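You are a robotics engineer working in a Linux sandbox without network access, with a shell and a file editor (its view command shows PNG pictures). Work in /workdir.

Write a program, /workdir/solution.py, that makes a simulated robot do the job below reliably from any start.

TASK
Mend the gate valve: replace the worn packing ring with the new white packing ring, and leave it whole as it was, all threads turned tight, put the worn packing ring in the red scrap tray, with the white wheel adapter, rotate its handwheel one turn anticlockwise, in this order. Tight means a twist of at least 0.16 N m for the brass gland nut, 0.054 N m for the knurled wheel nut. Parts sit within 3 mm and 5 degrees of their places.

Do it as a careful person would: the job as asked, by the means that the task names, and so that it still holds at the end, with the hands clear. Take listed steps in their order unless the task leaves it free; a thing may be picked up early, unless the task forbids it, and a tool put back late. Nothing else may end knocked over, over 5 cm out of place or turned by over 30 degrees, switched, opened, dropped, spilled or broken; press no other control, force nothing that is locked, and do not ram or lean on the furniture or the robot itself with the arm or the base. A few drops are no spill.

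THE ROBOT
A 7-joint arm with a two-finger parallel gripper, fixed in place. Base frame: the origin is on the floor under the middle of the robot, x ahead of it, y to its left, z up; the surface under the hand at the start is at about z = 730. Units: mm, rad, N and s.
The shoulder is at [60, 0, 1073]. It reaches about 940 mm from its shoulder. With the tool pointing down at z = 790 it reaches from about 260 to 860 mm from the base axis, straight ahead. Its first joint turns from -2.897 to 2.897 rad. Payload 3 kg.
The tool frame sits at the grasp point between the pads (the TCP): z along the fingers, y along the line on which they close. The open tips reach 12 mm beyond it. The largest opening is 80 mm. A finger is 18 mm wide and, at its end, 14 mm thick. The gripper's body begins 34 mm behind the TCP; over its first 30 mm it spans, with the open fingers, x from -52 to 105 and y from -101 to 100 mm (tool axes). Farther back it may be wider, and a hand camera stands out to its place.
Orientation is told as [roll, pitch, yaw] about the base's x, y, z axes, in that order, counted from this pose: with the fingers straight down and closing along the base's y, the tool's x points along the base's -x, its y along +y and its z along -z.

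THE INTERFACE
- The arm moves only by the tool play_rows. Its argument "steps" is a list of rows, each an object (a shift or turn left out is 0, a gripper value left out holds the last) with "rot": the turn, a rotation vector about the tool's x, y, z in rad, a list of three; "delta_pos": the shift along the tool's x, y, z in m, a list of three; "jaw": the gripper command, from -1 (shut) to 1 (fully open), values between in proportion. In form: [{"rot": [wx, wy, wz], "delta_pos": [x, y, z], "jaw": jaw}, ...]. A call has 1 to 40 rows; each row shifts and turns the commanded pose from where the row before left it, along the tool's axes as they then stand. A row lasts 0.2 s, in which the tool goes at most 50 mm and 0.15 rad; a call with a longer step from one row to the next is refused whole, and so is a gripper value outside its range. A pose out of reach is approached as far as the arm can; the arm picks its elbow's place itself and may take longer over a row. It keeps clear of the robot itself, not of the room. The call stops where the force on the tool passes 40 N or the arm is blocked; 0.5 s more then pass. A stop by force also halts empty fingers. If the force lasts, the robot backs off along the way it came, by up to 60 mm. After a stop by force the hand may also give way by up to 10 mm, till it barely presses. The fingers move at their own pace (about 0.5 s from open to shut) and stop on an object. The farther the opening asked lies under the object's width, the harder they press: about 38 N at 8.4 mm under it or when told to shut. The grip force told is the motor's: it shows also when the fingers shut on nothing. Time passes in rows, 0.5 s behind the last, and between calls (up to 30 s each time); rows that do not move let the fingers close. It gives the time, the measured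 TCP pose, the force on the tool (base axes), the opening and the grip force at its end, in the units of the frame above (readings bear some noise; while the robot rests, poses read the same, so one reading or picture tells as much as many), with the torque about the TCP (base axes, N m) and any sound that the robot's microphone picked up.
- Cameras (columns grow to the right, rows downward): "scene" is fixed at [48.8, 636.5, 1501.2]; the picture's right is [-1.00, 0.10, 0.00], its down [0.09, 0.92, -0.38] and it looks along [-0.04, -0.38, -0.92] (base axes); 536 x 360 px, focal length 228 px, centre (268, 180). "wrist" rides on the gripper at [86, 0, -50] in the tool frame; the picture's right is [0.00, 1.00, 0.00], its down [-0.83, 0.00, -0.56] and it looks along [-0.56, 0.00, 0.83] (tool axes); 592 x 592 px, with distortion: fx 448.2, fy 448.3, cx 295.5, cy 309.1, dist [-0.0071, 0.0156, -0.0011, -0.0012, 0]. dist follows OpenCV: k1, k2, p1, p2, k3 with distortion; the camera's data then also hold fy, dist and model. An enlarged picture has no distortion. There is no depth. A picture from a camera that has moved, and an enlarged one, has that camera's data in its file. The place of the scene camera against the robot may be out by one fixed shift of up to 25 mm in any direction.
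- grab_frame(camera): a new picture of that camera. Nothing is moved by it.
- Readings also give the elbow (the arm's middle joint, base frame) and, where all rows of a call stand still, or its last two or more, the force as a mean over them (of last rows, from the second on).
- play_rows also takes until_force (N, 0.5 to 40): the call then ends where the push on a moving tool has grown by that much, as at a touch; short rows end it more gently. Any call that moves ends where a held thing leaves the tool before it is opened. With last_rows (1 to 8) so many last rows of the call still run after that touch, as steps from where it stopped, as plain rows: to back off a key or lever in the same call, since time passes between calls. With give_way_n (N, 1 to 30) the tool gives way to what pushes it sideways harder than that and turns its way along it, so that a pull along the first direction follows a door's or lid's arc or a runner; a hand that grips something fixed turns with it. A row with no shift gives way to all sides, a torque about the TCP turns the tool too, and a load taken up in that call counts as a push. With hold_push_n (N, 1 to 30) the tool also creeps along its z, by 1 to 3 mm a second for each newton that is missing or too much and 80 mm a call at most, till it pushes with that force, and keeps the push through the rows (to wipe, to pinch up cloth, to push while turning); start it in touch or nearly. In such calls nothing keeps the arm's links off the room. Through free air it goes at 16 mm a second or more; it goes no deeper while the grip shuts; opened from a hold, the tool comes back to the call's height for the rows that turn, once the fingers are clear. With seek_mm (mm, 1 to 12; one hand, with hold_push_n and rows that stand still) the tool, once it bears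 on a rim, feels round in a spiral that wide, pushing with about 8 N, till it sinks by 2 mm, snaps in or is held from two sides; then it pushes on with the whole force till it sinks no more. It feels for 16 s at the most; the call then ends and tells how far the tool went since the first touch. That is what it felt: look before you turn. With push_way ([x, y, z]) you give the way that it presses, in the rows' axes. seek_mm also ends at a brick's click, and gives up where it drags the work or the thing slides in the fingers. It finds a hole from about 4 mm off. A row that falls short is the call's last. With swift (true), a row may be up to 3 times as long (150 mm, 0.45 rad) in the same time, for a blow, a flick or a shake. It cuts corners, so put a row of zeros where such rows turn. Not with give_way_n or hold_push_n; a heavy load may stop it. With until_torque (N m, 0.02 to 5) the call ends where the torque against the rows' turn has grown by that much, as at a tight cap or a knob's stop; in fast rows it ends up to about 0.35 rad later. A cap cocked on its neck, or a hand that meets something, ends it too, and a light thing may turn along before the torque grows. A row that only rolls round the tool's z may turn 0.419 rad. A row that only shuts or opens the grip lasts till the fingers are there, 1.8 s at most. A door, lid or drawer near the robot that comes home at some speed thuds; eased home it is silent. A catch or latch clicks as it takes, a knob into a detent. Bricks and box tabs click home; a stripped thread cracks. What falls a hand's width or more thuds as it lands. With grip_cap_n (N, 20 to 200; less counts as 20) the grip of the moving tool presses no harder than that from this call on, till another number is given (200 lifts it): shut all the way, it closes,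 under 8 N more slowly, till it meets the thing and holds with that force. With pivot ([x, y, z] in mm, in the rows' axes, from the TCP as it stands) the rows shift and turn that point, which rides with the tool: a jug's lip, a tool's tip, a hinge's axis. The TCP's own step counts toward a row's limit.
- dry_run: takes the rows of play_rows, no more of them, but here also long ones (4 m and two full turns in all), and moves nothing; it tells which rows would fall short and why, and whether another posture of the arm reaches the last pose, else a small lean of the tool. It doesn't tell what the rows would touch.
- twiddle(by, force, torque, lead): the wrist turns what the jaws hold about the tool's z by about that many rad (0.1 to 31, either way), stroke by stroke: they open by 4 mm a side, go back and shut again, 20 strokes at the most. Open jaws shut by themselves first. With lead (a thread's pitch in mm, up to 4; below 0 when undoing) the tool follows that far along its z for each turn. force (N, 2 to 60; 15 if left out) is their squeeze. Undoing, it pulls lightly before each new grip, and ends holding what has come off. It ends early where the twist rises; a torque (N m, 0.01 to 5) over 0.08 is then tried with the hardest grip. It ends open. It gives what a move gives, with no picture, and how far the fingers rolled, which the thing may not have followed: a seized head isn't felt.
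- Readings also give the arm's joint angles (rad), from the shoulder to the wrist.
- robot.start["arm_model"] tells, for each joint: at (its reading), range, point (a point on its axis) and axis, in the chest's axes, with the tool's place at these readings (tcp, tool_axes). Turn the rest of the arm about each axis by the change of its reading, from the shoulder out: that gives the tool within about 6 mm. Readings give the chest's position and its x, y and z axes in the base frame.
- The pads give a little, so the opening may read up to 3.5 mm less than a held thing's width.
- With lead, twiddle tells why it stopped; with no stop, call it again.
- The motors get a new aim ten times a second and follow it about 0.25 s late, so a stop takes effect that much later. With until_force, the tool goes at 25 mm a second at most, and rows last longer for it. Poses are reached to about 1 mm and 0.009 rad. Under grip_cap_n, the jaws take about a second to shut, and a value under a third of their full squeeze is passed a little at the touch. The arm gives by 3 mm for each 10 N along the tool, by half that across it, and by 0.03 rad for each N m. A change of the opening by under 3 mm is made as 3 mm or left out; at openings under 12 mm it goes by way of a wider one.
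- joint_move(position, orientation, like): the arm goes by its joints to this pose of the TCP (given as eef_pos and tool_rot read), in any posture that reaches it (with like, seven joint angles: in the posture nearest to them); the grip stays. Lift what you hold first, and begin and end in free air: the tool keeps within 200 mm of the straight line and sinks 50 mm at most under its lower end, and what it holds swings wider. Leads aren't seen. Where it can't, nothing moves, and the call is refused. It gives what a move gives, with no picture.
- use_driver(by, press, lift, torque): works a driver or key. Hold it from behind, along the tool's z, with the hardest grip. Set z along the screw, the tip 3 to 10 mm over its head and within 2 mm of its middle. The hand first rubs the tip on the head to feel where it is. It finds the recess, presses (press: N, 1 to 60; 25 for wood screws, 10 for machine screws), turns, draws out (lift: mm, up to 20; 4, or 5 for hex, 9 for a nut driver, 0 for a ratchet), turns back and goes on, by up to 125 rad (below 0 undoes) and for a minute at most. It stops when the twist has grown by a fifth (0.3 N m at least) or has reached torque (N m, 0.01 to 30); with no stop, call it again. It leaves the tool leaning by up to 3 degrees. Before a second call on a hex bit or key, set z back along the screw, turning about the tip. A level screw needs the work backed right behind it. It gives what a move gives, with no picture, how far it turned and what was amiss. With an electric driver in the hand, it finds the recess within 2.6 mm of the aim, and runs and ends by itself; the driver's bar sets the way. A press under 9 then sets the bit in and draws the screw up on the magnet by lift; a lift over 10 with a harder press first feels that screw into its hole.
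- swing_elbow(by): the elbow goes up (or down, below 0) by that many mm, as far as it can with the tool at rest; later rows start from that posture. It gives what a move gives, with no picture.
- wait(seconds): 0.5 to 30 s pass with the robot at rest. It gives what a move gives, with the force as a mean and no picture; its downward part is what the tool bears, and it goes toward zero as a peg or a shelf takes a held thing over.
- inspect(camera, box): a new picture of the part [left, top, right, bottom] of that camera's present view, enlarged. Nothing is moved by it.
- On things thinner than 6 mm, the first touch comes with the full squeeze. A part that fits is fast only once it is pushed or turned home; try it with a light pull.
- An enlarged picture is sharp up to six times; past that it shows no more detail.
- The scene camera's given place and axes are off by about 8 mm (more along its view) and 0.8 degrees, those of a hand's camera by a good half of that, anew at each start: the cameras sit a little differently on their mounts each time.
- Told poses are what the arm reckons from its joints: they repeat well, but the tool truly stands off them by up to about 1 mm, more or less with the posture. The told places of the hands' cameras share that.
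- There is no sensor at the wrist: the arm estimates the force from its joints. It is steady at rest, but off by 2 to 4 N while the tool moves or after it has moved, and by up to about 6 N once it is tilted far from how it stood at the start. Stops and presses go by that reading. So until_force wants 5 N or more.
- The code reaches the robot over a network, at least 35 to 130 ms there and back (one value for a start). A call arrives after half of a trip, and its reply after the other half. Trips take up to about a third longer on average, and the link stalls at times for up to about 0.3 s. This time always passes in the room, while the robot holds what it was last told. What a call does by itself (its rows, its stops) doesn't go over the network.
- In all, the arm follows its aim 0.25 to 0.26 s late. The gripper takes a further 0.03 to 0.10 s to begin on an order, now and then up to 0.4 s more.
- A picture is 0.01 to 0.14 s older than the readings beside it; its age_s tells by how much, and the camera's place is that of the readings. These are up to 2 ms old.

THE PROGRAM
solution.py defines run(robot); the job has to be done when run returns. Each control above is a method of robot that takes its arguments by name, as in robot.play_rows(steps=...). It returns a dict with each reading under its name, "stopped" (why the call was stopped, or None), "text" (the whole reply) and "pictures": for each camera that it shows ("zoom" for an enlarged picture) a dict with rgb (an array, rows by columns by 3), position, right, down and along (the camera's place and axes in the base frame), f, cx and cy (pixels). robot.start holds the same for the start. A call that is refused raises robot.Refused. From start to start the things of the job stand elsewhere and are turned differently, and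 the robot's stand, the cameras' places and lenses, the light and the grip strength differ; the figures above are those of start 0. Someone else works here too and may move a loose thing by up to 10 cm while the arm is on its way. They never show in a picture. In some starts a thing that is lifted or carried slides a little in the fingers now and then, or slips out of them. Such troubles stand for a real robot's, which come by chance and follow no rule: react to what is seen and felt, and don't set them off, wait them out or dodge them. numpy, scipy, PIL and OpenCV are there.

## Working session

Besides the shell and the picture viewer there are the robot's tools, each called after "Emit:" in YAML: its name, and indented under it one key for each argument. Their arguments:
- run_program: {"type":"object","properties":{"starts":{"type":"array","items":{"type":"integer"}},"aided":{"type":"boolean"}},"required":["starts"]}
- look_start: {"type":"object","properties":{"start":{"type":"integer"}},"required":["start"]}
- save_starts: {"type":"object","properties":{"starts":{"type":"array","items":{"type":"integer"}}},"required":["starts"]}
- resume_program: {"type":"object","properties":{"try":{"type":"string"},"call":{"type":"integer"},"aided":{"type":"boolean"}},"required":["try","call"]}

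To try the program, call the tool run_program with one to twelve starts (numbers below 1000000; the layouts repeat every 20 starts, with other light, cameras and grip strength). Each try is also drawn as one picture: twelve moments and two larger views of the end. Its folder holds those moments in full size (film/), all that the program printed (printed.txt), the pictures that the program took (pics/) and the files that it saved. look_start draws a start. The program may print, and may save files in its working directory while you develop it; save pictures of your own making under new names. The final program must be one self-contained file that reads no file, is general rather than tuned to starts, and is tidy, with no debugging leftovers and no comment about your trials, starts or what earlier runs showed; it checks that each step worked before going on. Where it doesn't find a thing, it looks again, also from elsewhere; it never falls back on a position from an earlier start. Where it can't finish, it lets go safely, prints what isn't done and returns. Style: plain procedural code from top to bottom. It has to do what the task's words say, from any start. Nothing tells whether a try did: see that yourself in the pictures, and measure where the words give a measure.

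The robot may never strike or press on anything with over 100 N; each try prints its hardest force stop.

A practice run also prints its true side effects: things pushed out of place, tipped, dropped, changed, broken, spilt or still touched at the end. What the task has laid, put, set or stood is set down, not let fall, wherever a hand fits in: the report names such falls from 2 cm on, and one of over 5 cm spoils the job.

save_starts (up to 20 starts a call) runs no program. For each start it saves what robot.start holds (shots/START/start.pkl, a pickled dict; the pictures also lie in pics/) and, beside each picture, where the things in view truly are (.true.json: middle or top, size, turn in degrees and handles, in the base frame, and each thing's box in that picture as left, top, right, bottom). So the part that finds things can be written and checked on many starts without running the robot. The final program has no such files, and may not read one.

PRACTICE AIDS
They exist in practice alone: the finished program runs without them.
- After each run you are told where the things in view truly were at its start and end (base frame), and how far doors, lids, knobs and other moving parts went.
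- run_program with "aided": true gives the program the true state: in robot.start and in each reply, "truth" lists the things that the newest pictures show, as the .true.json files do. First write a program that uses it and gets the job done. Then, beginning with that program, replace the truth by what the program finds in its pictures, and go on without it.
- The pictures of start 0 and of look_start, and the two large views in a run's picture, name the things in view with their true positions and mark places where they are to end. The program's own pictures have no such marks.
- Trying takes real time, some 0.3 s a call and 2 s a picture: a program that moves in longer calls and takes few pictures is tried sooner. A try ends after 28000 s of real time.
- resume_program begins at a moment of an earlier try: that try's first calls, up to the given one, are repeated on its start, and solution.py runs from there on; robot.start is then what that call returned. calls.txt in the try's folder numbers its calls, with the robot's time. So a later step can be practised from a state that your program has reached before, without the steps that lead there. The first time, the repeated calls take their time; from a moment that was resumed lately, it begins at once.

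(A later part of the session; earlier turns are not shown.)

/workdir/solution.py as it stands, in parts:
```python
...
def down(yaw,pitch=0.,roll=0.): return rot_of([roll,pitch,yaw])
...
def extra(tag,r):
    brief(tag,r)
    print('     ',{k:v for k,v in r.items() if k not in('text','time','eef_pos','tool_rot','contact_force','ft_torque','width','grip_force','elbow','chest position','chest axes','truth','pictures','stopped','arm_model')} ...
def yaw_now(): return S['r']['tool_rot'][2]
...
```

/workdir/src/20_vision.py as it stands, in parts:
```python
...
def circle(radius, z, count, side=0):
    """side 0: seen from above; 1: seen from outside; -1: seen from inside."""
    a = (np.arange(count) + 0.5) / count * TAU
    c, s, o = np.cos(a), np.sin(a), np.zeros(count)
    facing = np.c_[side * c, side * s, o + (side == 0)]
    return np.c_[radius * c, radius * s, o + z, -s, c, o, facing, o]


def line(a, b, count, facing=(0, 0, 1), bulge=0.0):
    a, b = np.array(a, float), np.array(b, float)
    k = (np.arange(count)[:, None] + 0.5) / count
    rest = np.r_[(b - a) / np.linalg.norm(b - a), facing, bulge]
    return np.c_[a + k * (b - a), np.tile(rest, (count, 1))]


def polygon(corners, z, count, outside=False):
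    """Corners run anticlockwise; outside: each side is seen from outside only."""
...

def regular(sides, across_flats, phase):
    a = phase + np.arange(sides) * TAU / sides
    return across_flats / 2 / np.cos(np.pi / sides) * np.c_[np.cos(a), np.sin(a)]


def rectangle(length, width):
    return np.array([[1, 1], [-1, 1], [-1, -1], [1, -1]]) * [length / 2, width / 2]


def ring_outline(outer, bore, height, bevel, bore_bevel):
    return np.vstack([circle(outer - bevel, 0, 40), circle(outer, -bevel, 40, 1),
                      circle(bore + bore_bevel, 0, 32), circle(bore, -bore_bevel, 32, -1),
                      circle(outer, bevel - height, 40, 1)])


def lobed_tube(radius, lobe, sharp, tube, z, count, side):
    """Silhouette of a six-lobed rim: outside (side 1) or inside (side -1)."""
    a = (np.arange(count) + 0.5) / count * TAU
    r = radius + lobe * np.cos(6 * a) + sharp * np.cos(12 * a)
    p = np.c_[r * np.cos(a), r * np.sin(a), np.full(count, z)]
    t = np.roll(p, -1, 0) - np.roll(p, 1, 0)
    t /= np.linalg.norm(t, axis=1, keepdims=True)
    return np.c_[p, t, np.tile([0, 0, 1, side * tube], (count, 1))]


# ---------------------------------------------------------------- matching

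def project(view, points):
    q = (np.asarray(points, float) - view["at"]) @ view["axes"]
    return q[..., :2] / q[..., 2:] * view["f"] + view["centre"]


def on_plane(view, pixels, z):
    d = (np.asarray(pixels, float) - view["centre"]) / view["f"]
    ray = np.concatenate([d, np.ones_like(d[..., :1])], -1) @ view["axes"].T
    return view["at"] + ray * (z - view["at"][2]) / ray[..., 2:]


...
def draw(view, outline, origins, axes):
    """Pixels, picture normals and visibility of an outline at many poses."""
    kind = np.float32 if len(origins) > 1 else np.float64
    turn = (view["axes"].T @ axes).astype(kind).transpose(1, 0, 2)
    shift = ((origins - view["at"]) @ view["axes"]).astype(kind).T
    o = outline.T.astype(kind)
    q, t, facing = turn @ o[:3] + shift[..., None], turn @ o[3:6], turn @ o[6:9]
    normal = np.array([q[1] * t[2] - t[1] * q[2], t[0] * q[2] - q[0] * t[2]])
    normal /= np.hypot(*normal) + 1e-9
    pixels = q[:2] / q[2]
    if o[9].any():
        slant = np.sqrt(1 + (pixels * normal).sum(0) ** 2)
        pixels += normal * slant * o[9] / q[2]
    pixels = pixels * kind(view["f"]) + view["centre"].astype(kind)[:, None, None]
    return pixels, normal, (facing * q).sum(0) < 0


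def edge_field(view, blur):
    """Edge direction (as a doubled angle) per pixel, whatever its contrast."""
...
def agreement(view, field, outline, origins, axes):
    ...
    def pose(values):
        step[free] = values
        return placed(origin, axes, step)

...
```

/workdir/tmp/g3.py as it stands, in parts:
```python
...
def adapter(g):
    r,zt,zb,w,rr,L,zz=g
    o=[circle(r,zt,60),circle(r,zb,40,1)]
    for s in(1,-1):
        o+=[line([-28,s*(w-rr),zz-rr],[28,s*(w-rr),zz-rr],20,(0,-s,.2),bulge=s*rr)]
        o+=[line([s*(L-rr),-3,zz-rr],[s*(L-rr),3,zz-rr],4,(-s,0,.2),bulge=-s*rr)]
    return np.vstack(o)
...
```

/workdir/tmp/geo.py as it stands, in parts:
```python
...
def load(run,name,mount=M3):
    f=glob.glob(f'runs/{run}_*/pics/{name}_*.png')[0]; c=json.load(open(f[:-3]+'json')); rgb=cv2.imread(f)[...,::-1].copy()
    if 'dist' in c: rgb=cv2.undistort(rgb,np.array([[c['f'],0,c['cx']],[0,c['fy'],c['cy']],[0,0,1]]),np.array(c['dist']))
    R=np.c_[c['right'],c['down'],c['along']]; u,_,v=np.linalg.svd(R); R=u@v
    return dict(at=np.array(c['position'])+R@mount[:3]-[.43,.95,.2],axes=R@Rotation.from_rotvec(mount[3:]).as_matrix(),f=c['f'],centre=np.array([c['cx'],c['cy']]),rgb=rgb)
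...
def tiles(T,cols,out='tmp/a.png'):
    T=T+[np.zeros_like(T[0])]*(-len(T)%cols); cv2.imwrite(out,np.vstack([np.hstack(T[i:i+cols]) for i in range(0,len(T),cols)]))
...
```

View /workdir/tmp/a.png

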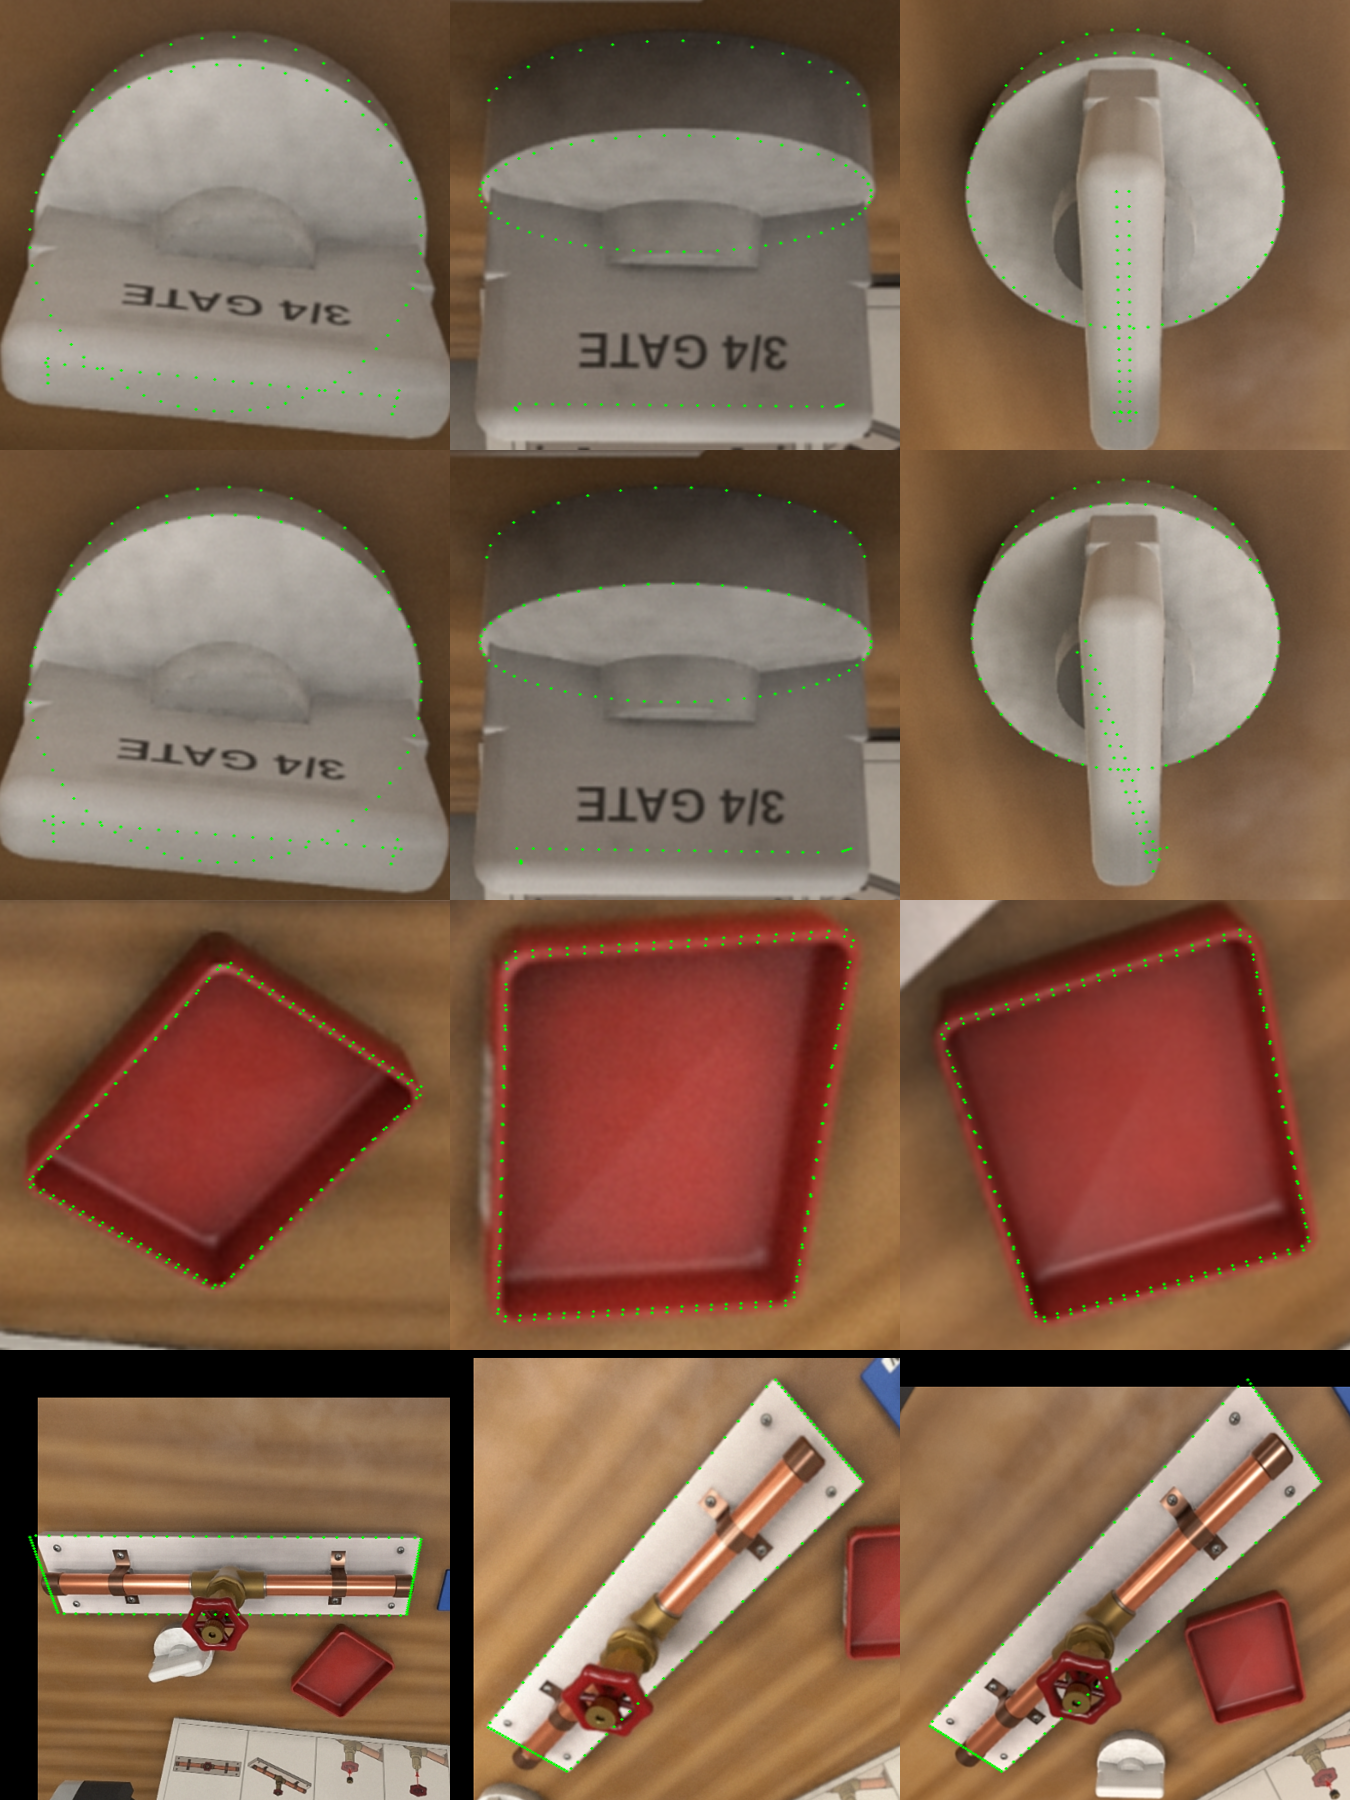

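```bash
cd /workdir; sed -i 's/(0,-s,.2),bulge=s\*rr/(0,-s,.2),bulge=-s*rr/; s/(-s,0,.2),bulge=-s\*rr/(-s,0,.2),bulge=s*rr/' tmp/g3.py; python3 tmp/g3.py | head -4
cat > tmp/col.py <<'E'
exec(open('tmp/geo.py').read())
import pickle
T=[]
def tints(rgb):
    g=np.log(cv2.GaussianBlur(rgb.astype(np.float32),(0,0),1.5)+6)
    return g[...,0]-g[...,1], g[...,1]-g[...,2]
for s in range(20):
    rgb=pickle.load(open(f'shots/{s}/start.pkl','rb'))['pictures']['wrist']['rgb']
    a,b=tints(rgb)
    red=(a>0.7)&(b<0.4); blue=(a<-0.15)&(b<-0.15); warm=(a+b>0.42)&(a<0.65)&(a>0.14); pale=(abs(a+b)<0.4)&(rgb.max(2)>70)
    im=np.zeros_like(rgb); im[pale]=255; im[warm]=(60,120,160); im[red]=(0,0,255); im[blue]=(255,0,0)
    print(s,'wood',np.percentile(a[warm],[2,50,98]),np.percentile(b[warm],[2,50,98]),'pale',np.median(a[pale]).round(2),np.median(b[pale]).round(2),'red',np.median(a[red]).round(2) if red.any() else 0,'blue',(np.median(a[blue]).round(2),np.median(b[blue]).round(2)) if blue.any() else 0)
    T.append(cv2.resize(im,(296,296),interpolation=cv2.INTER_AREA))
tiles(T,5)
E
python3 tmp/col.py | sed 's/np.float32//g'
```

```text
shape [ 36.45 -43.57 -60.     7.07   4.93  34.3   -0.03]
    [ 583.14 -196.08  787.57] [  0.     0.   -96.78] [0.7]
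    [ 583.72 -196.58  788.33] [  0.     0.   -98.12] [0.67]
    [ 583.4  -195.61  789.06] [  0.     0.   -96.62] [0.88]
0 wood [0.19 0.27 0.45] [0.22 0.37 0.49] pale 0.03 0.02 red 0.87 blue ((-0.35), (-0.37))
1 wood [0.22 0.28 0.48] [0.23 0.37 0.52] pale 0.04 0.07 red 0.99 blue ((-0.39), (-0.52))
2 wood [0.23 0.31 0.36] [0.28 0.45 0.57] pale 0.08 0.11 red 1.18 blue ((-0.3), (-0.3))
3 wood [0.22 0.31 0.53] [0.21 0.43 0.54] pale 0.06 0.08 red 1.02 blue 0
4 wood [0.26 0.33 0.45] [0.24 0.43 0.51] pale 0.11 0.09 red 1.11 blue ((-0.43), (-0.57))
5 wood [0.25 0.34 0.46] [0.25 0.45 0.57] pale 0.08 0.09 red 0.98 blue ((-0.26), (-0.3))
6 wood [0.28 0.34 0.52] [0.2  0.35 0.47] pale 0.12 0.04 red 1.06 blue 0
7 wood [0.24 0.32 0.36] [0.32 0.47 0.58] pale 0.09 0.13 red 0 blue ((-0.32), (-0.3))
8 wood [0.22 0.28 0.33] [0.29 0.41 0.52] pale 0.06 0.07 red 0 blue ((-0.34), (-0.34))
9 wood [0.23 0.3  0.5 ] [0.23 0.44 0.54] pale 0.06 0.09 red 0.89 blue ((-0.31), (-0.45))
10 wood [0.2  0.27 0.41] [0.26 0.46 0.56] pale 0.03 0.07 red 1.2 blue ((-0.17), (-0.2))
11 wood [0.21 0.26 0.4 ] [0.27 0.41 0.52] pale 0.05 0.09 red 1.01 blue ((-0.45), (-0.54))
12 wood [0.24 0.32 0.47] [0.25 0.45 0.58] pale 0.1 0.13 red 1.01 blue 0
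13 wood [0.26 0.36 0.45] [0.24 0.47 0.58] pale 0.13 0.13 red 1.11 blue ((-0.35), (-0.48))
14 wood [0.25 0.35 0.54] [0.25 0.49 0.61] pale 0.09 0.13 red 0.97 blue 0
15 wood [0.22 0.29 0.33] [0.28 0.44 0.55] pale 0.05 0.1 red 0 blue ((-0.33), (-0.31))
16 wood [0.23 0.3  0.42] [0.27 0.49 0.59] pale 0.08 0.13 red 1.17 blue ((-0.29), (-0.26))
17 wood [0.28 0.33 0.47] [0.23 0.39 0.51] pale 0.1 0.06 red 1.08 blue ((-0.38), (-0.54))
18 wood [0.24 0.31 0.53] [0.21 0.42 0.55] pale 0.07 0.08 red 0.9 blue ((-0.32), (-0.48))
19 wood [0.23 0.32 0.38] [0.27 0.46 0.56] pale 0.07 0.07 red 1.28 blue ((-0.3), (-0.3))
```

View /workdir/tmp/a.png

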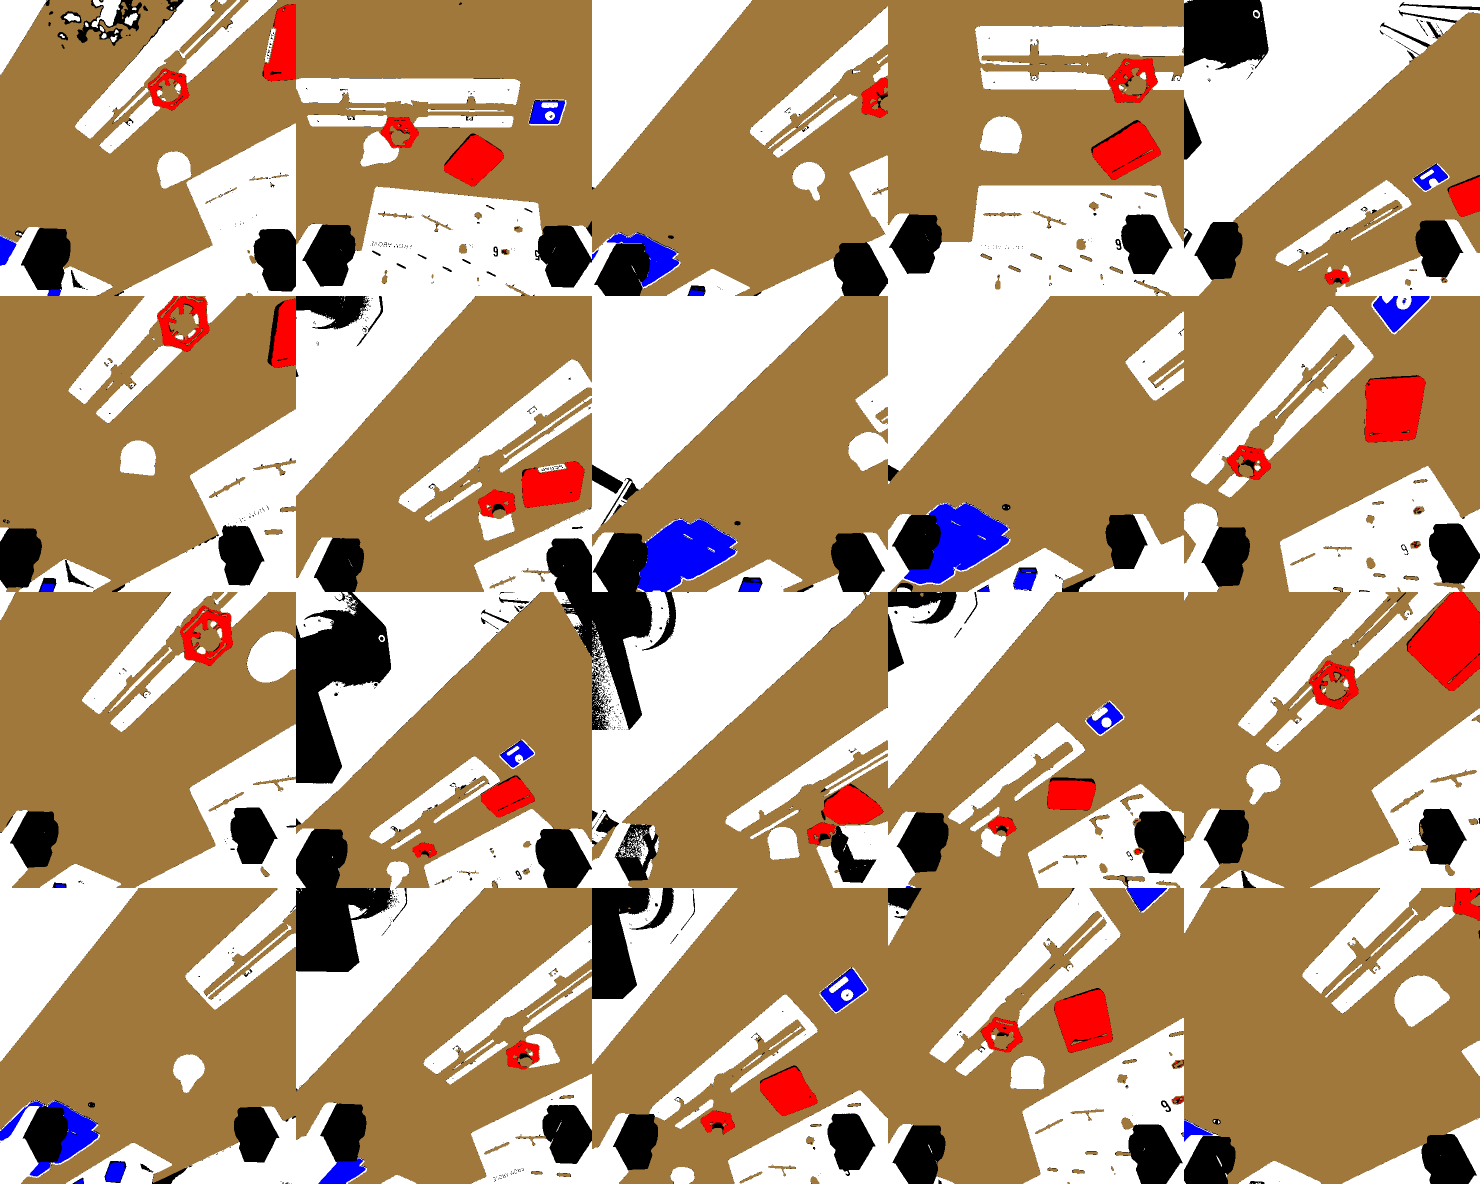

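```bash
cd /workdir; df -h . | tail -1; python3 -c "
import cv2,glob,json
f=glob.glob('runs/016_start3/pics/*zoom.png')[0]; print(cv2.imread(f).shape, json.load(open(f[:-3]+'json')))
import pickle; c=pickle.load(open('shots/3/start.pkl','rb'))['pictures']['wrist']; print({k:v for k,v in c.items() if k!='rgb'})"; head -c 900 runs/011_start3/calls.txt; tail -n 5 runs/011_start3/calls.txt
cat > src/10_head.py <<'E'
"""Repacks a gate valve, scraps the worn ring and opens the valve by one turn.

Units are mm, rad and N; places are in the robot's base frame. Things are found
by matching their edges in the pictures of the wrist camera.
"""
from itertools import product
from types import SimpleNamespace

import cv2
import numpy as np
from scipy.optimize import least_squares
from scipy.spatial.transform import Rotation

TAU = 2 * np.pi
UP = np.array([0.0, 0.0, 1.0])
FINGERS_DOWN = np.diag([-1.0, 1.0, -1.0])

BENCH = 730.0           # rough height of the bench top
STEM_TIP = 140.0        # heights over the bench top
TRAVEL = 172.0
OVERVIEW = 310.0
FINGER_TIP = 12.0       # along the tool from the TCP
PALM = -34.0
WRIST_RANGE = (-1.8, 3.35)   # the hand's yaw against the bearing of the arm
SURE = 0.5              # least score of a match
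TRIES = 6


class Mishap(Exception):
    """A step went wrong and has to be tried again."""


def spin(angle):
    return Rotation.from_euler("z", angle).as_matrix()


def heading(axes):
    return np.arctan2(-axes[0, 1], axes[1, 1])


def tilt(axes):
    return np.arccos(np.clip(axes[2, 2], -1, 1))


def wrap(angle, period=TAU):
    return (angle + period / 2) % period - period / 2


def apart(a, b):
    """Distance over the ground."""
    return np.linalg.norm(np.asarray(a)[..., :2] - np.asarray(b)[..., :2], axis=-1)


def box(low, high):
    return np.array(list(product(*zip(low, high))), float)

E
python3 - <<'E'
s=open('/workdir/src/20_vision.py').read()
a=s.index('def lobed_tube'); b=s.index('# ---------------------------------------------------------------- matching')
s=s[:a]+'''def gland_outline():
    corners = regular(6, 23.4)
    edges = [line([*c, 0], [*c, -25.9], 8, (*c, 0)) for c in corners]
    return np.vstack([polygon(corners, 0, 10), polygon(corners, -25.9, 8, True), circle(4.5, 0, 40), *edges])


def wheel_outline():
    """The six-lobed rim is a tube; the hub has a square hole."""
    a = np.linspace(0, TAU, 720, endpoint=False)
    radius = np.cos(6 * np.outer(a, range(4))) @ [20.7, 1.65, 0.66, 0.23]
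    centre = np.c_[radius * np.cos(a), radius * np.sin(a), np.full(720, -3.67)]
    tangent = np.roll(centre, -1, 0) - np.roll(centre, 1, 0)
    tangent /= np.linalg.norm(tangent, axis=1, keepdims=True)
    rim = np.c_[centre, tangent, np.tile([0, 0, 1, 5.42], (720, 1))]
    rim = rim[np.isin(np.arange(720) % 120, (0, 2, 4, 7, 12, 24, 36, 48, 60, 72, 84, 96, 108, 113, 116, 118))]
    return np.vstack([rim, circle(8.47, 0, 32), polygon(rectangle(5.7, 5.7), 0, 6)])


def adapter_outline():
    """A disc with a rounded fin along x."""
    fin = [line([-28, 2.1 * s, -4.9], [28, 2.1 * s, -4.9], 20, (0, -s, 0.2), -4.9 * s) for s in (1, -1)]
    ends = [line([29.3 * s, -3, -4.9], [29.3 * s, 3, -4.9], 4, (-s, 0, 0.2), 4.9 * s) for s in (1, -1)]
    return np.vstack([circle(36, -44, 60), circle(36, -60, 40, 1), *fin, *ends])


def describe_things():
    """Sizes of the things. A gripper at a thing's yaw takes it the right way.

    symmetry: the turn after which it looks the same (0: it is round).
    hold: height of the TCP over its top in a grip; width: the opening then.
    seat: height of its top over the bench when it is on the valve;
    rest: how much higher it stands before it is screwed down.
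    """
    def thing(name, outline, radius, height, **more):
        usual = dict(symmetry=0, grain=0.13, colour=None, squeeze=200, lean=0, rest=0, lead=0,
                     at=None, axes=np.eye(3), mounted=False)
        return SimpleNamespace(name=name, outline=outline, radius=radius, height=height, **{**usual, **more})

    nut = np.vstack([circle(8.28, 0, 48), circle(3.26, 0, 32), circle(2.7, -0.58, 32, -1)])
    ring = ring_outline(7.66, 4.24, 7.91, 0.56, 0.75)
    collar = ring_outline(7.69, 4.23, 6.96, 0.42, 0.75)
    return dict(
        nut=thing("wheel nut", nut, 9, 14, hold=3, width=16.7, seat=143, rest=3,
                  lead=1.0, pinch=20, torque=0.09),
        wheel=thing("handwheel", wheel_outline(), 29, 9, hold=4.3, width=49, seat=129,
                    symmetry=TAU / 6, grain=0.3, colour="red"),
        gland=thing("gland nut", gland_outline(), 14, 26, hold=2.5, width=23.4, seat=107, rest=4,
                    symmetry=TAU / 6, lead=1.5, pinch=30, torque=0.25),
        collar=thing("gland ring", collar, 8, 7, hold=6.5, width=14.6, seat=103, squeeze=20),
        worn=thing("worn packing ring", ring, 8, 8, hold=5.8, width=14.3, seat=96, squeeze=20, lean=0.6),
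        new=thing("new packing ring", ring, 8, 8, hold=6.0, width=14.3, seat=96, squeeze=20),
        adapter=thing("wheel adapter", adapter_outline(), 36, 60, hold=-12, width=13.7, seat=178,
                      symmetry=TAU / 2, grain=0.35, colour="pale"),
        tray=thing("scrap tray", polygon(rectangle(106, 85), 0, 24), 70, 26,
                   symmetry=TAU / 2, grain=0.8, colour="red"),
        plate=thing("base plate", polygon(rectangle(410, 90), 0, 40), 210, 12, symmetry=TAU / 2, grain=1.5))


'''+s[b:]
s=s.replace('''def regular(sides, across_flats, phase):
    a = phase + np.arange(sides) * TAU / sides''','''def regular(sides, across_flats):
    a = np.arange(sides) * TAU / sides''')
s+='''

def tints(view):
    """Logarithms of red to green and of green to blue, per pixel."""
    level = np.log(cv2.GaussianBlur(view["rgb"].astype(np.float32), (0, 0), 1.5) + 6)
    return level[..., :2] - level[..., 1:]


def coloured(view, colour):
    red, yellow = np.moveaxis(tints(view) - view["white"], 2, 0)
    if colour == "red":
        return (red > 0.55) & (yellow < 0.35)
    if colour == "blue":
        return (red < -0.2) & (yellow < -0.2)
    if colour == "pale":
        return abs(red + yellow) < 0.25
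    return (red > 0.08) & (red < 0.5) & (yellow < 0.65) & (red + yellow > 0.25)


def sample(view, image, points):
    """An image of the view at these points in space; 0 outside of it."""
    pixels = project(view, points)
    pixels[(points - view["at"]) @ view["axes"][:, 2] < 10] = -1
    column, row = np.round(pixels).astype(int).T
    inside = (column >= 0) & (row >= 0) & (column < image.shape[1]) & (row < image.shape[0])
    return np.where(inside, image[row * inside, column * inside], 0)


def lattice(centre, reach, pitch):
    line_up = np.arange(-reach, reach + 1e-6, pitch)
    x, y = np.meshgrid(line_up, line_up)
    return centre + np.c_[x.ravel(), y.ravel(), np.zeros(x.size)]


def proposals(view, thing, centre, reach, colour, avoid):
    """The likeliest poses of a thing, level with centre, away from the places to avoid."""
    scale = view["f"] / np.linalg.norm(centre - view["at"])
    blur = max(0.5, thing.radius / 20, 0.9 / scale)
    places = lattice(centre, reach, 1.4 * blur)
    share = np.ones(view["rgb"].shape[:2], np.float32)
    if colour:
        share = cv2.blur(coloured(view, colour).astype(np.float32), (int(40 * scale) + 1,) * 2)
    places = places[sample(view, share, places) > 0.25]
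    for other in avoid:
        places = places[apart(places, other.at) > other.radius]
    if not len(places):
        return []
    field = edge_field(view, blur * scale)
    turns = spin(np.arange(0, thing.symmetry + 1e-6, 2.5 * blur / thing.radius)[:, None])
    scores = np.array([agreement(view, field, thing.outline[::2], places, np.tile(turn, (len(places), 1, 1)))
                       for turn in turns])
    found = []
    while len(found) < 3 and scores.max() > 0.3:
        turn, place = np.unravel_index(scores.argmax(), scores.shape)
        found.append((places[place], turns[turn]))
        scores[:, apart(places, places[place]) < thing.radius] = 0
    return found

'''
open('/workdir/src/20_vision.py','w').write(s)
E
cat > src/30_arm.py <<'E'

# ---------------------------------------------------------------- the arm

def hand(yaw, lean=0.0):
    """Tool axes with the fingers down; a lean raises the camera's side."""
    return Rotation.from_euler("yz", [lean, yaw]).as_matrix() @ FINGERS_DOWN


def bearing(job, at):
    return np.arctan2(at[1] - job.shoulder[1], at[0] - job.shoulder[0])


def wrist_turn(job, at, yaw):
    middle = np.mean(WRIST_RANGE)
    return wrap(yaw - bearing(job, at) - middle) + middle


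def yaws_for(job, at, thing):
    """The yaws at which the hand can take a thing there, the easiest first."""
    if thing.symmetry:
        yaws = heading(thing.axes) + thing.symmetry * np.arange(round(TAU / thing.symmetry))
    else:
        yaws = bearing(job, at) + np.arange(24) * TAU / 24
    yaws = [yaw for yaw in yaws if WRIST_RANGE[0] < wrist_turn(job, at, yaw) < WRIST_RANGE[1]]
    return sorted(yaws, key=lambda yaw: abs(wrist_turn(job, at, yaw)))


def over(job, at, height):
    return np.array([at[0], at[1], job.bench + height])


def within_reach(job, at):
    out = np.r_[at[:2] - job.shoulder[:2], 0]
    return at + out * (np.clip(np.linalg.norm(out), 330, 730) / np.linalg.norm(out) - 1)


def note(job, reading, own_motion=False):
    job.reading = reading
    job.at = np.array(reading["eef_pos"], float)
    job.axes = Rotation.from_euler("xyz", reading["tool_rot"]).as_matrix() @ FINGERS_DOWN
    if own_motion or reading["stopped"]:
        job.aim, job.aim_axes = job.at, job.axes
    return reading["stopped"]


def step_between(at, axes, to, to_axes):
    return {"delta_pos": ((to - at) @ axes / 1000).tolist(),
            "rot": Rotation.from_matrix(axes.T @ to_axes).as_rotvec().tolist()}


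def follow(job, poses, **options):
    """Goes through the poses, one to a row. Returns why it stopped short, or None."""
    poses = [(job.aim, job.aim_axes), *poses]
    rows = [step_between(*a, *b) for a, b in zip(poses, poses[1:])]
    job.aim, job.aim_axes = poses[-1]
    for first in range(0, len(rows), 40):
        if note(job, job.robot.play_rows(steps=rows[first:first + 40], **options)):
            check_hold(job)
            return job.reading["stopped"]
    check_hold(job)
    return None


def path_to(job, to, axes, pace):
    """A straight path on which the wrist turns the way that its range allows."""
    at, start = job.aim, job.aim_axes
    swing = (wrist_turn(job, to, heading(axes)) - wrist_turn(job, at, heading(start))
             + wrap(bearing(job, to) - bearing(job, at)))
    rest = Rotation.from_matrix((spin(swing) @ start).T @ axes).as_rotvec()
    count = int(max(np.linalg.norm(to - at) / pace, (abs(swing) + np.linalg.norm(rest)) / 0.14)) + 1
    return [(at + k * (to - at), spin(k * swing) @ start @ Rotation.from_rotvec(k * rest).as_matrix())
            for k in np.arange(1, count + 1) / count]


def go(job, to, axes=None, pace=40):
    """Moves through free air; pace is in mm for each row."""
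    stop = follow(job, path_to(job, to, job.aim_axes if axes is None else axes, pace))
    if stop:
        raise Mishap(f"the arm was stopped: {stop}")


def feel_down(job, z, pace, force=8):
    """Lowers the hand to a height; tells whether it touched something before."""
    to = np.r_[job.aim[:2], z]
    return z < job.aim[2] and bool(follow(job, path_to(job, to, job.aim_axes, pace), until_force=force))


def rise(job, height):
    """Goes straight up to a height over the bench, gently at first."""
    if job.aim[2] < job.bench + height - 1:
        go(job, over(job, job.aim, min(height, job.aim[2] - job.bench + 20)), pace=6)
    if job.aim[2] < job.bench + height - 1:
        go(job, over(job, job.aim, height), pace=25)


def travel(job, to, axes):
    """Goes up, across and down, so as to pass over the valve."""
    hanging = job.held.height + job.held.hold - FINGER_TIP if job.held else 0
    height = TRAVEL + max(0, hanging - 15)
    if apart(job.aim, to) > 15:
        rise(job, height)
        across = over(job, to, max(height, to[2] - job.bench))
        go(job, across, axes, pace=30 if job.held else 45)
    if np.linalg.norm(to - job.aim) > 0.01 or not np.allclose(axes, job.aim_axes):
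        go(job, to, axes, pace=25)


def settle(job):
    """Takes out what is left between the aim and the measured pose."""
    for _ in range(4):
        row = step_between(job.at, job.axes, job.aim, job.aim_axes)
        shift, turn = np.linalg.norm(row["delta_pos"]) * 1000, np.linalg.norm(row["rot"])
        if shift < 0.3 and turn < 0.008:
            return
        if shift > 8 or turn > 0.08:
            job.aim, job.aim_axes = job.at, job.axes
            raise Mishap("the arm does not reach its aim")
        if turn < 0.008:
            del row["rot"]
        if note(job, job.robot.play_rows(steps=[row])):
            check_hold(job)
            raise Mishap(f"the arm was stopped: {job.reading['stopped']}")


def open_to(job, width):
    job.held = None
    if abs(job.reading["width"] - width) > 3:
        note(job, job.robot.play_rows(steps=[{"jaw": min(1.0, width / 40 - 1)}]))


def grip(job, thing):
    note(job, job.robot.play_rows(steps=[{"jaw": -1.0}], grip_cap_n=thing.squeeze))
    if abs(job.reading["width"] - thing.width) > 3.5:
        open_to(job, thing.width + 20)
        raise Mishap(f"the grip on the {thing.name} missed")
    job.held = thing
    remember_hold(job)


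def remember_hold(job):
    job.hold = (job.held.at - job.at) @ job.axes, job.axes.T @ job.held.axes


def check_hold(job):
    """Keeps track of the held thing, and notices when it has left the fingers."""
    thing = job.held
    if thing is None:
        return
    thing.at, thing.axes = job.at + job.axes @ job.hold[0], job.axes @ job.hold[1]
    if job.reading["stopped"]:
        note(job, job.robot.wait(seconds=0.8))
    if job.reading["width"] < thing.width - 5:
        job.held = None
        thing.at, thing.axes = over(job, thing.at, thing.height), spin(heading(thing.axes))
        thing.mounted = apart(thing.at, job.valve) < 10
        raise Mishap(f"the {thing.name} slipped out of the fingers")

E
cat > src/40_look.py <<'E'

# ---------------------------------------------------------------- looking

def picture_axes(picture):
    return Rotation.from_matrix(np.c_[picture["right"], picture["down"], picture["along"]]).as_matrix()


def camera(job, told_axes, picture):
    """The camera's pose, corrected for how it sits on its mount."""
    return dict(at=job.at + told_axes @ job.mount[:3], told_axes=told_axes,
                axes=told_axes @ Rotation.from_rotvec(job.mount[3:]).as_matrix(),
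                f=picture["f"], centre=np.array([picture["cx"], picture["cy"]]), white=job.white)


def look(job, points=None):
    """A view from the wrist camera, enlarged round the points if there are any."""
    if points is None:
        picture = job.robot.grab_frame(camera="wrist")["pictures"]["wrist"]
    else:
        pixels = project(camera(job, job.axes @ job.lens_axes, job.lens), points)
        frame = np.array(job.lens["rgb"].shape[1::-1])
        side = int(np.clip(np.ptp(pixels, axis=0).max(), frame.min() / 6, frame.min()))
        left, top = np.clip((pixels.min(0) + pixels.max(0) - side) / 2, 0, frame - side).astype(int).tolist()
        picture = job.robot.inspect(camera="wrist", box=[left, top, left + side, top + side])["pictures"]["zoom"]
    rgb = np.ascontiguousarray(picture["rgb"])
    if picture.get("dist") is not None:
        ideal = np.array([[picture["f"], 0, picture["cx"]], [0, picture["f"], picture["cy"]], [0, 0, 1]])
        real = ideal.copy()
        real[1, 1] = picture["fy"]
        maps = cv2.initUndistortRectifyMap(real, np.array(picture["dist"], float), None, ideal,
                                           rgb.shape[1::-1], cv2.CV_32FC1)
        rgb = cv2.remap(rgb, *maps, cv2.INTER_CUBIC, borderMode=cv2.BORDER_REPLICATE)
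    return dict(camera(job, picture_axes(picture), picture), rgb=rgb)


def sight(job, thing, at, axes, shift, lean=0.0, turn=0.1):
    """Looks for a thing near a pose; if it is there, notes its pose and returns the view."""
    side, up = thing.radius + shift[0] + 1, shift[2] + 1
    view = look(job, at + box((-side, -side, -thing.height - up), (side, side, up)))
    span = [*shift, lean, lean, turn if thing.symmetry else 0]
    found, turned, score = match(view, thing.outline, at, span, axes, thing.grain)
    if score < SURE:
        return None
    if thing is job.wheel:
        twins = turned @ spin(np.array([[0], [TAU / 6], [-TAU / 6]]))
        field = edge_field(view, thing.grain * view["f"] / np.linalg.norm(found - view["at"]))
        turned = twins[agreement(view, field, thing.outline, np.tile(found, (3, 1)), twins).argmax()]
    thing.at, thing.axes = found, turned
    return view


def sight_on_bench(job, thing, at, axes, shift, turn=0.1):
    view = sight(job, thing, at, axes, shift, turn=turn)
    if view and (abs(thing.at[2] - job.bench - thing.height) < 2.5 or thing.radius > 30):
        thing.at = on_plane(view, project(view, thing.at), job.bench + thing.height)
    return view


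def sight_on_stem(job, thing):
    """Tells whether a part is on the stem, in its place or higher, and notes its pose."""
    seat = over(job, job.valve, thing.seat)
    spare = (STEM_TIP + thing.height - thing.seat) / 2
    for turn in (0.0, 1.2, -1.2):
        travel(job, over(job, job.valve, TRAVEL), hand(bearing(job, job.valve) + turn))
        axes = spin(heading(thing.axes))
        if (sight(job, thing, seat + UP * thing.rest / 2, axes, (1.5, 1.5, 3 + thing.rest / 2), turn=TAU / 11)
                or sight(job, thing, seat + UP * spare, axes, (2.5, 2.5, spare), 0.25, TAU / 11)):
            return True
    return False


def sight_in_hand(job):
    thing = job.held
    if not (sight(job, thing, thing.at, thing.axes, (3, 3, 3), 0.12, 0.06)
            or sight(job, thing, thing.at, thing.axes, (8, 8, 8), 0.6, 0.3)):
        raise Mishap(f"the {thing.name} is not seen in the fingers")
    remember_hold(job)


def loose_things(job):
    things = (job.nut, job.wheel, job.gland, job.collar, job.worn, job.new, job.adapter, job.tray)
    return [t for t in things if t.at is not None and not t.mounted and t is not job.held]


def pick_out(job, thing, view, centre, reach, colour):
    """Finds a thing in a wide view and confirms it in an enlarged one."""
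    others = [t for t in loose_things(job) if t is not thing and t is not job.tray]
    others.append(SimpleNamespace(at=job.valve, radius=20))
    for at, axes in proposals(view, thing, centre, reach, colour, others):
        if sight_on_bench(job, thing, at, axes, (14, 14, 12), turn=0.25):
            if all(apart(thing.at, other.at) > other.radius for other in others):
                return True
    return False


def search(job, thing):
    """Looks for a thing round its last known place, then over the whole bench."""
    last = over(job, thing.at, thing.height + 6)
    open_to(job, 80)
    centres = [(last, 0.0), (last, 1.5), (last, -1.5)]
    centres += [(last + 200 * spin(k * TAU / 6)[0], 0.0) for k in range(6)]
    for centre, turn in centres:
        yaw = bearing(job, centre) + turn
        travel(job, within_reach(job, over(job, centre - 45 * spin(yaw)[:, 0], OVERVIEW - 15)), hand(yaw))
        reach = 105 + thing.radius
        view = look(job, centre + box((-reach, -reach, 0), (reach, reach, 0)))
        if pick_out(job, thing, view, centre, reach + 30, thing.colour):
            thing.mounted = False
            return
    raise Mishap(f"the {thing.name} is nowhere to be seen")


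# ---------------------------------------------------------------- getting to know the place

def find_valve(job):
    """Sweeps the bench for the red handwheel with its nut on top."""
    start = bearing(job, job.at)
    for radius, swing in product((400, 560), (0, 0.55, -0.55, 1.1, -1.1, 1.65, -1.65)):
        yaw = np.clip(start + swing, -1.9, 1.9)
        travel(job, over(job, job.shoulder + radius * spin(yaw)[:, 0], OVERVIEW + 20), hand(yaw))
        view = look(job)
        centre = over(job, job.at + 80 * spin(yaw)[:, 0], job.wheel.seat)
        for at, axes in proposals(view, job.wheel, centre, 220, "red", []):
            if sight(job, job.wheel, at, axes, (14, 14, 16), turn=0.3):
                job.valve = job.wheel.at
                travel(job, over(job, job.valve, 240), hand(bearing(job, job.valve)))
                if sight(job, job.nut, over(job, job.valve, job.nut.seat), np.eye(3), (14, 14, 10)):
                    return
    raise Mishap("the valve is nowhere to be seen")


def solve_mount(job, sightings, told_mount):
    """Fits the camera's mount and the place of the nut to all sightings of the nut."""
    def errors(x):
        rows = []
        for at, told_axes, seen in sightings:
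            axes = told_axes @ Rotation.from_rotvec(x[3:6] / 100).as_matrix()
            q = (x[6:9] - at - told_axes @ x[:3]) @ axes
            rows.append([*(q[:2] * seen[2] / q[2] - seen[:2]), 0.2 * (q[2] - seen[2] * (1 + x[9] / 100))])
        return np.array(rows)

    def with_priors(x):
        return np.r_[errors(x).ravel(), (x[:3] - told_mount[:3]) / 35, x[3:6] / 8,
                     (x[8] - BENCH - job.nut.seat) / 6, x[9] / 3]

    guess = np.r_[job.mount[:3], job.mount[3:] * 100, job.nut.at, 0]
    x = least_squares(with_priors, guess, loss="soft_l1", f_scale=0.3).x
    job.mount, job.nut.at = np.r_[x[:3], x[3:6] / 100], x[6:9]
    return np.median(np.linalg.norm(errors(x), axis=1))


def calibrate(job):
    """Views the wheel nut from all sides: that gives the stem's axis and the camera's mount."""
    sightings, told_mount, error = [], job.mount.copy(), np.inf
    stations = [(0, 100, 0, 0), (1.5, 30, 0, 0), (3.0, 100, 35, 0), (3.0, 28, 0, 0), (1.5, 60, -30, 0),
                (0, 50, 0, 0.35), (0, 45, 25, -0.3), (-1.5, 28, 0, 0), (-1.5, 120, -40, 0), (0, 28, 0, 0)]
    for turn, height, aside, lean in stations:
        yaw = bearing(job, job.nut.at) + turn
        go(job, job.nut.at + spin(yaw) @ [0, aside, height], hand(yaw, lean))
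        guess, doubt = job.nut.at, 14 if len(sightings) < 3 else 5
        view = sight(job, job.nut, guess, np.eye(3), (doubt, doubt, 0.7 * doubt))
        if view:
            sightings.append((job.at, view["told_axes"], (job.nut.at - view["at"]) @ view["axes"]))
            error = solve_mount(job, sightings, told_mount)
    if len(sightings) < 7 or error > 0.45:
        job.mount = told_mount
        raise Mishap("the views of the valve do not agree")
    job.valve, job.bench = job.nut.at, job.nut.at[2] - job.nut.seat
    for part in (job.nut, job.wheel, job.gland, job.collar, job.worn):
        part.at, part.mounted = over(job, job.valve, part.seat), True


def find_plate(job):
    """The base plate gives the run of the pipe and the camera's idea of white."""
    plate = job.plate
    travel(job, over(job, job.valve, OVERVIEW), hand(bearing(job, job.valve)))
    view = look(job)
    plate.at = over(job, job.valve, plate.height)
    across = spin(bearing(job, job.valve) - TAU / 4)
    _, plate.axes, score = match(view, plate.outline, plate.at, [0, 0, 0, 0, 0, TAU / 4], across, plate.grain)
    if score < 0.3:
        raise Mishap("the base plate is not seen")
    patches = plate.at + np.array(list(product(range(-150, 151, 6), (-36, -30, 30, 36), [0]))) @ plate.axes.T
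    patches = patches[sample(view, view["rgb"].max(2), patches) > 0]
    job.white = np.array([np.median(sample(view, tint, patches)) for tint in np.moveaxis(tints(view), 2, 0)])


def survey(job):
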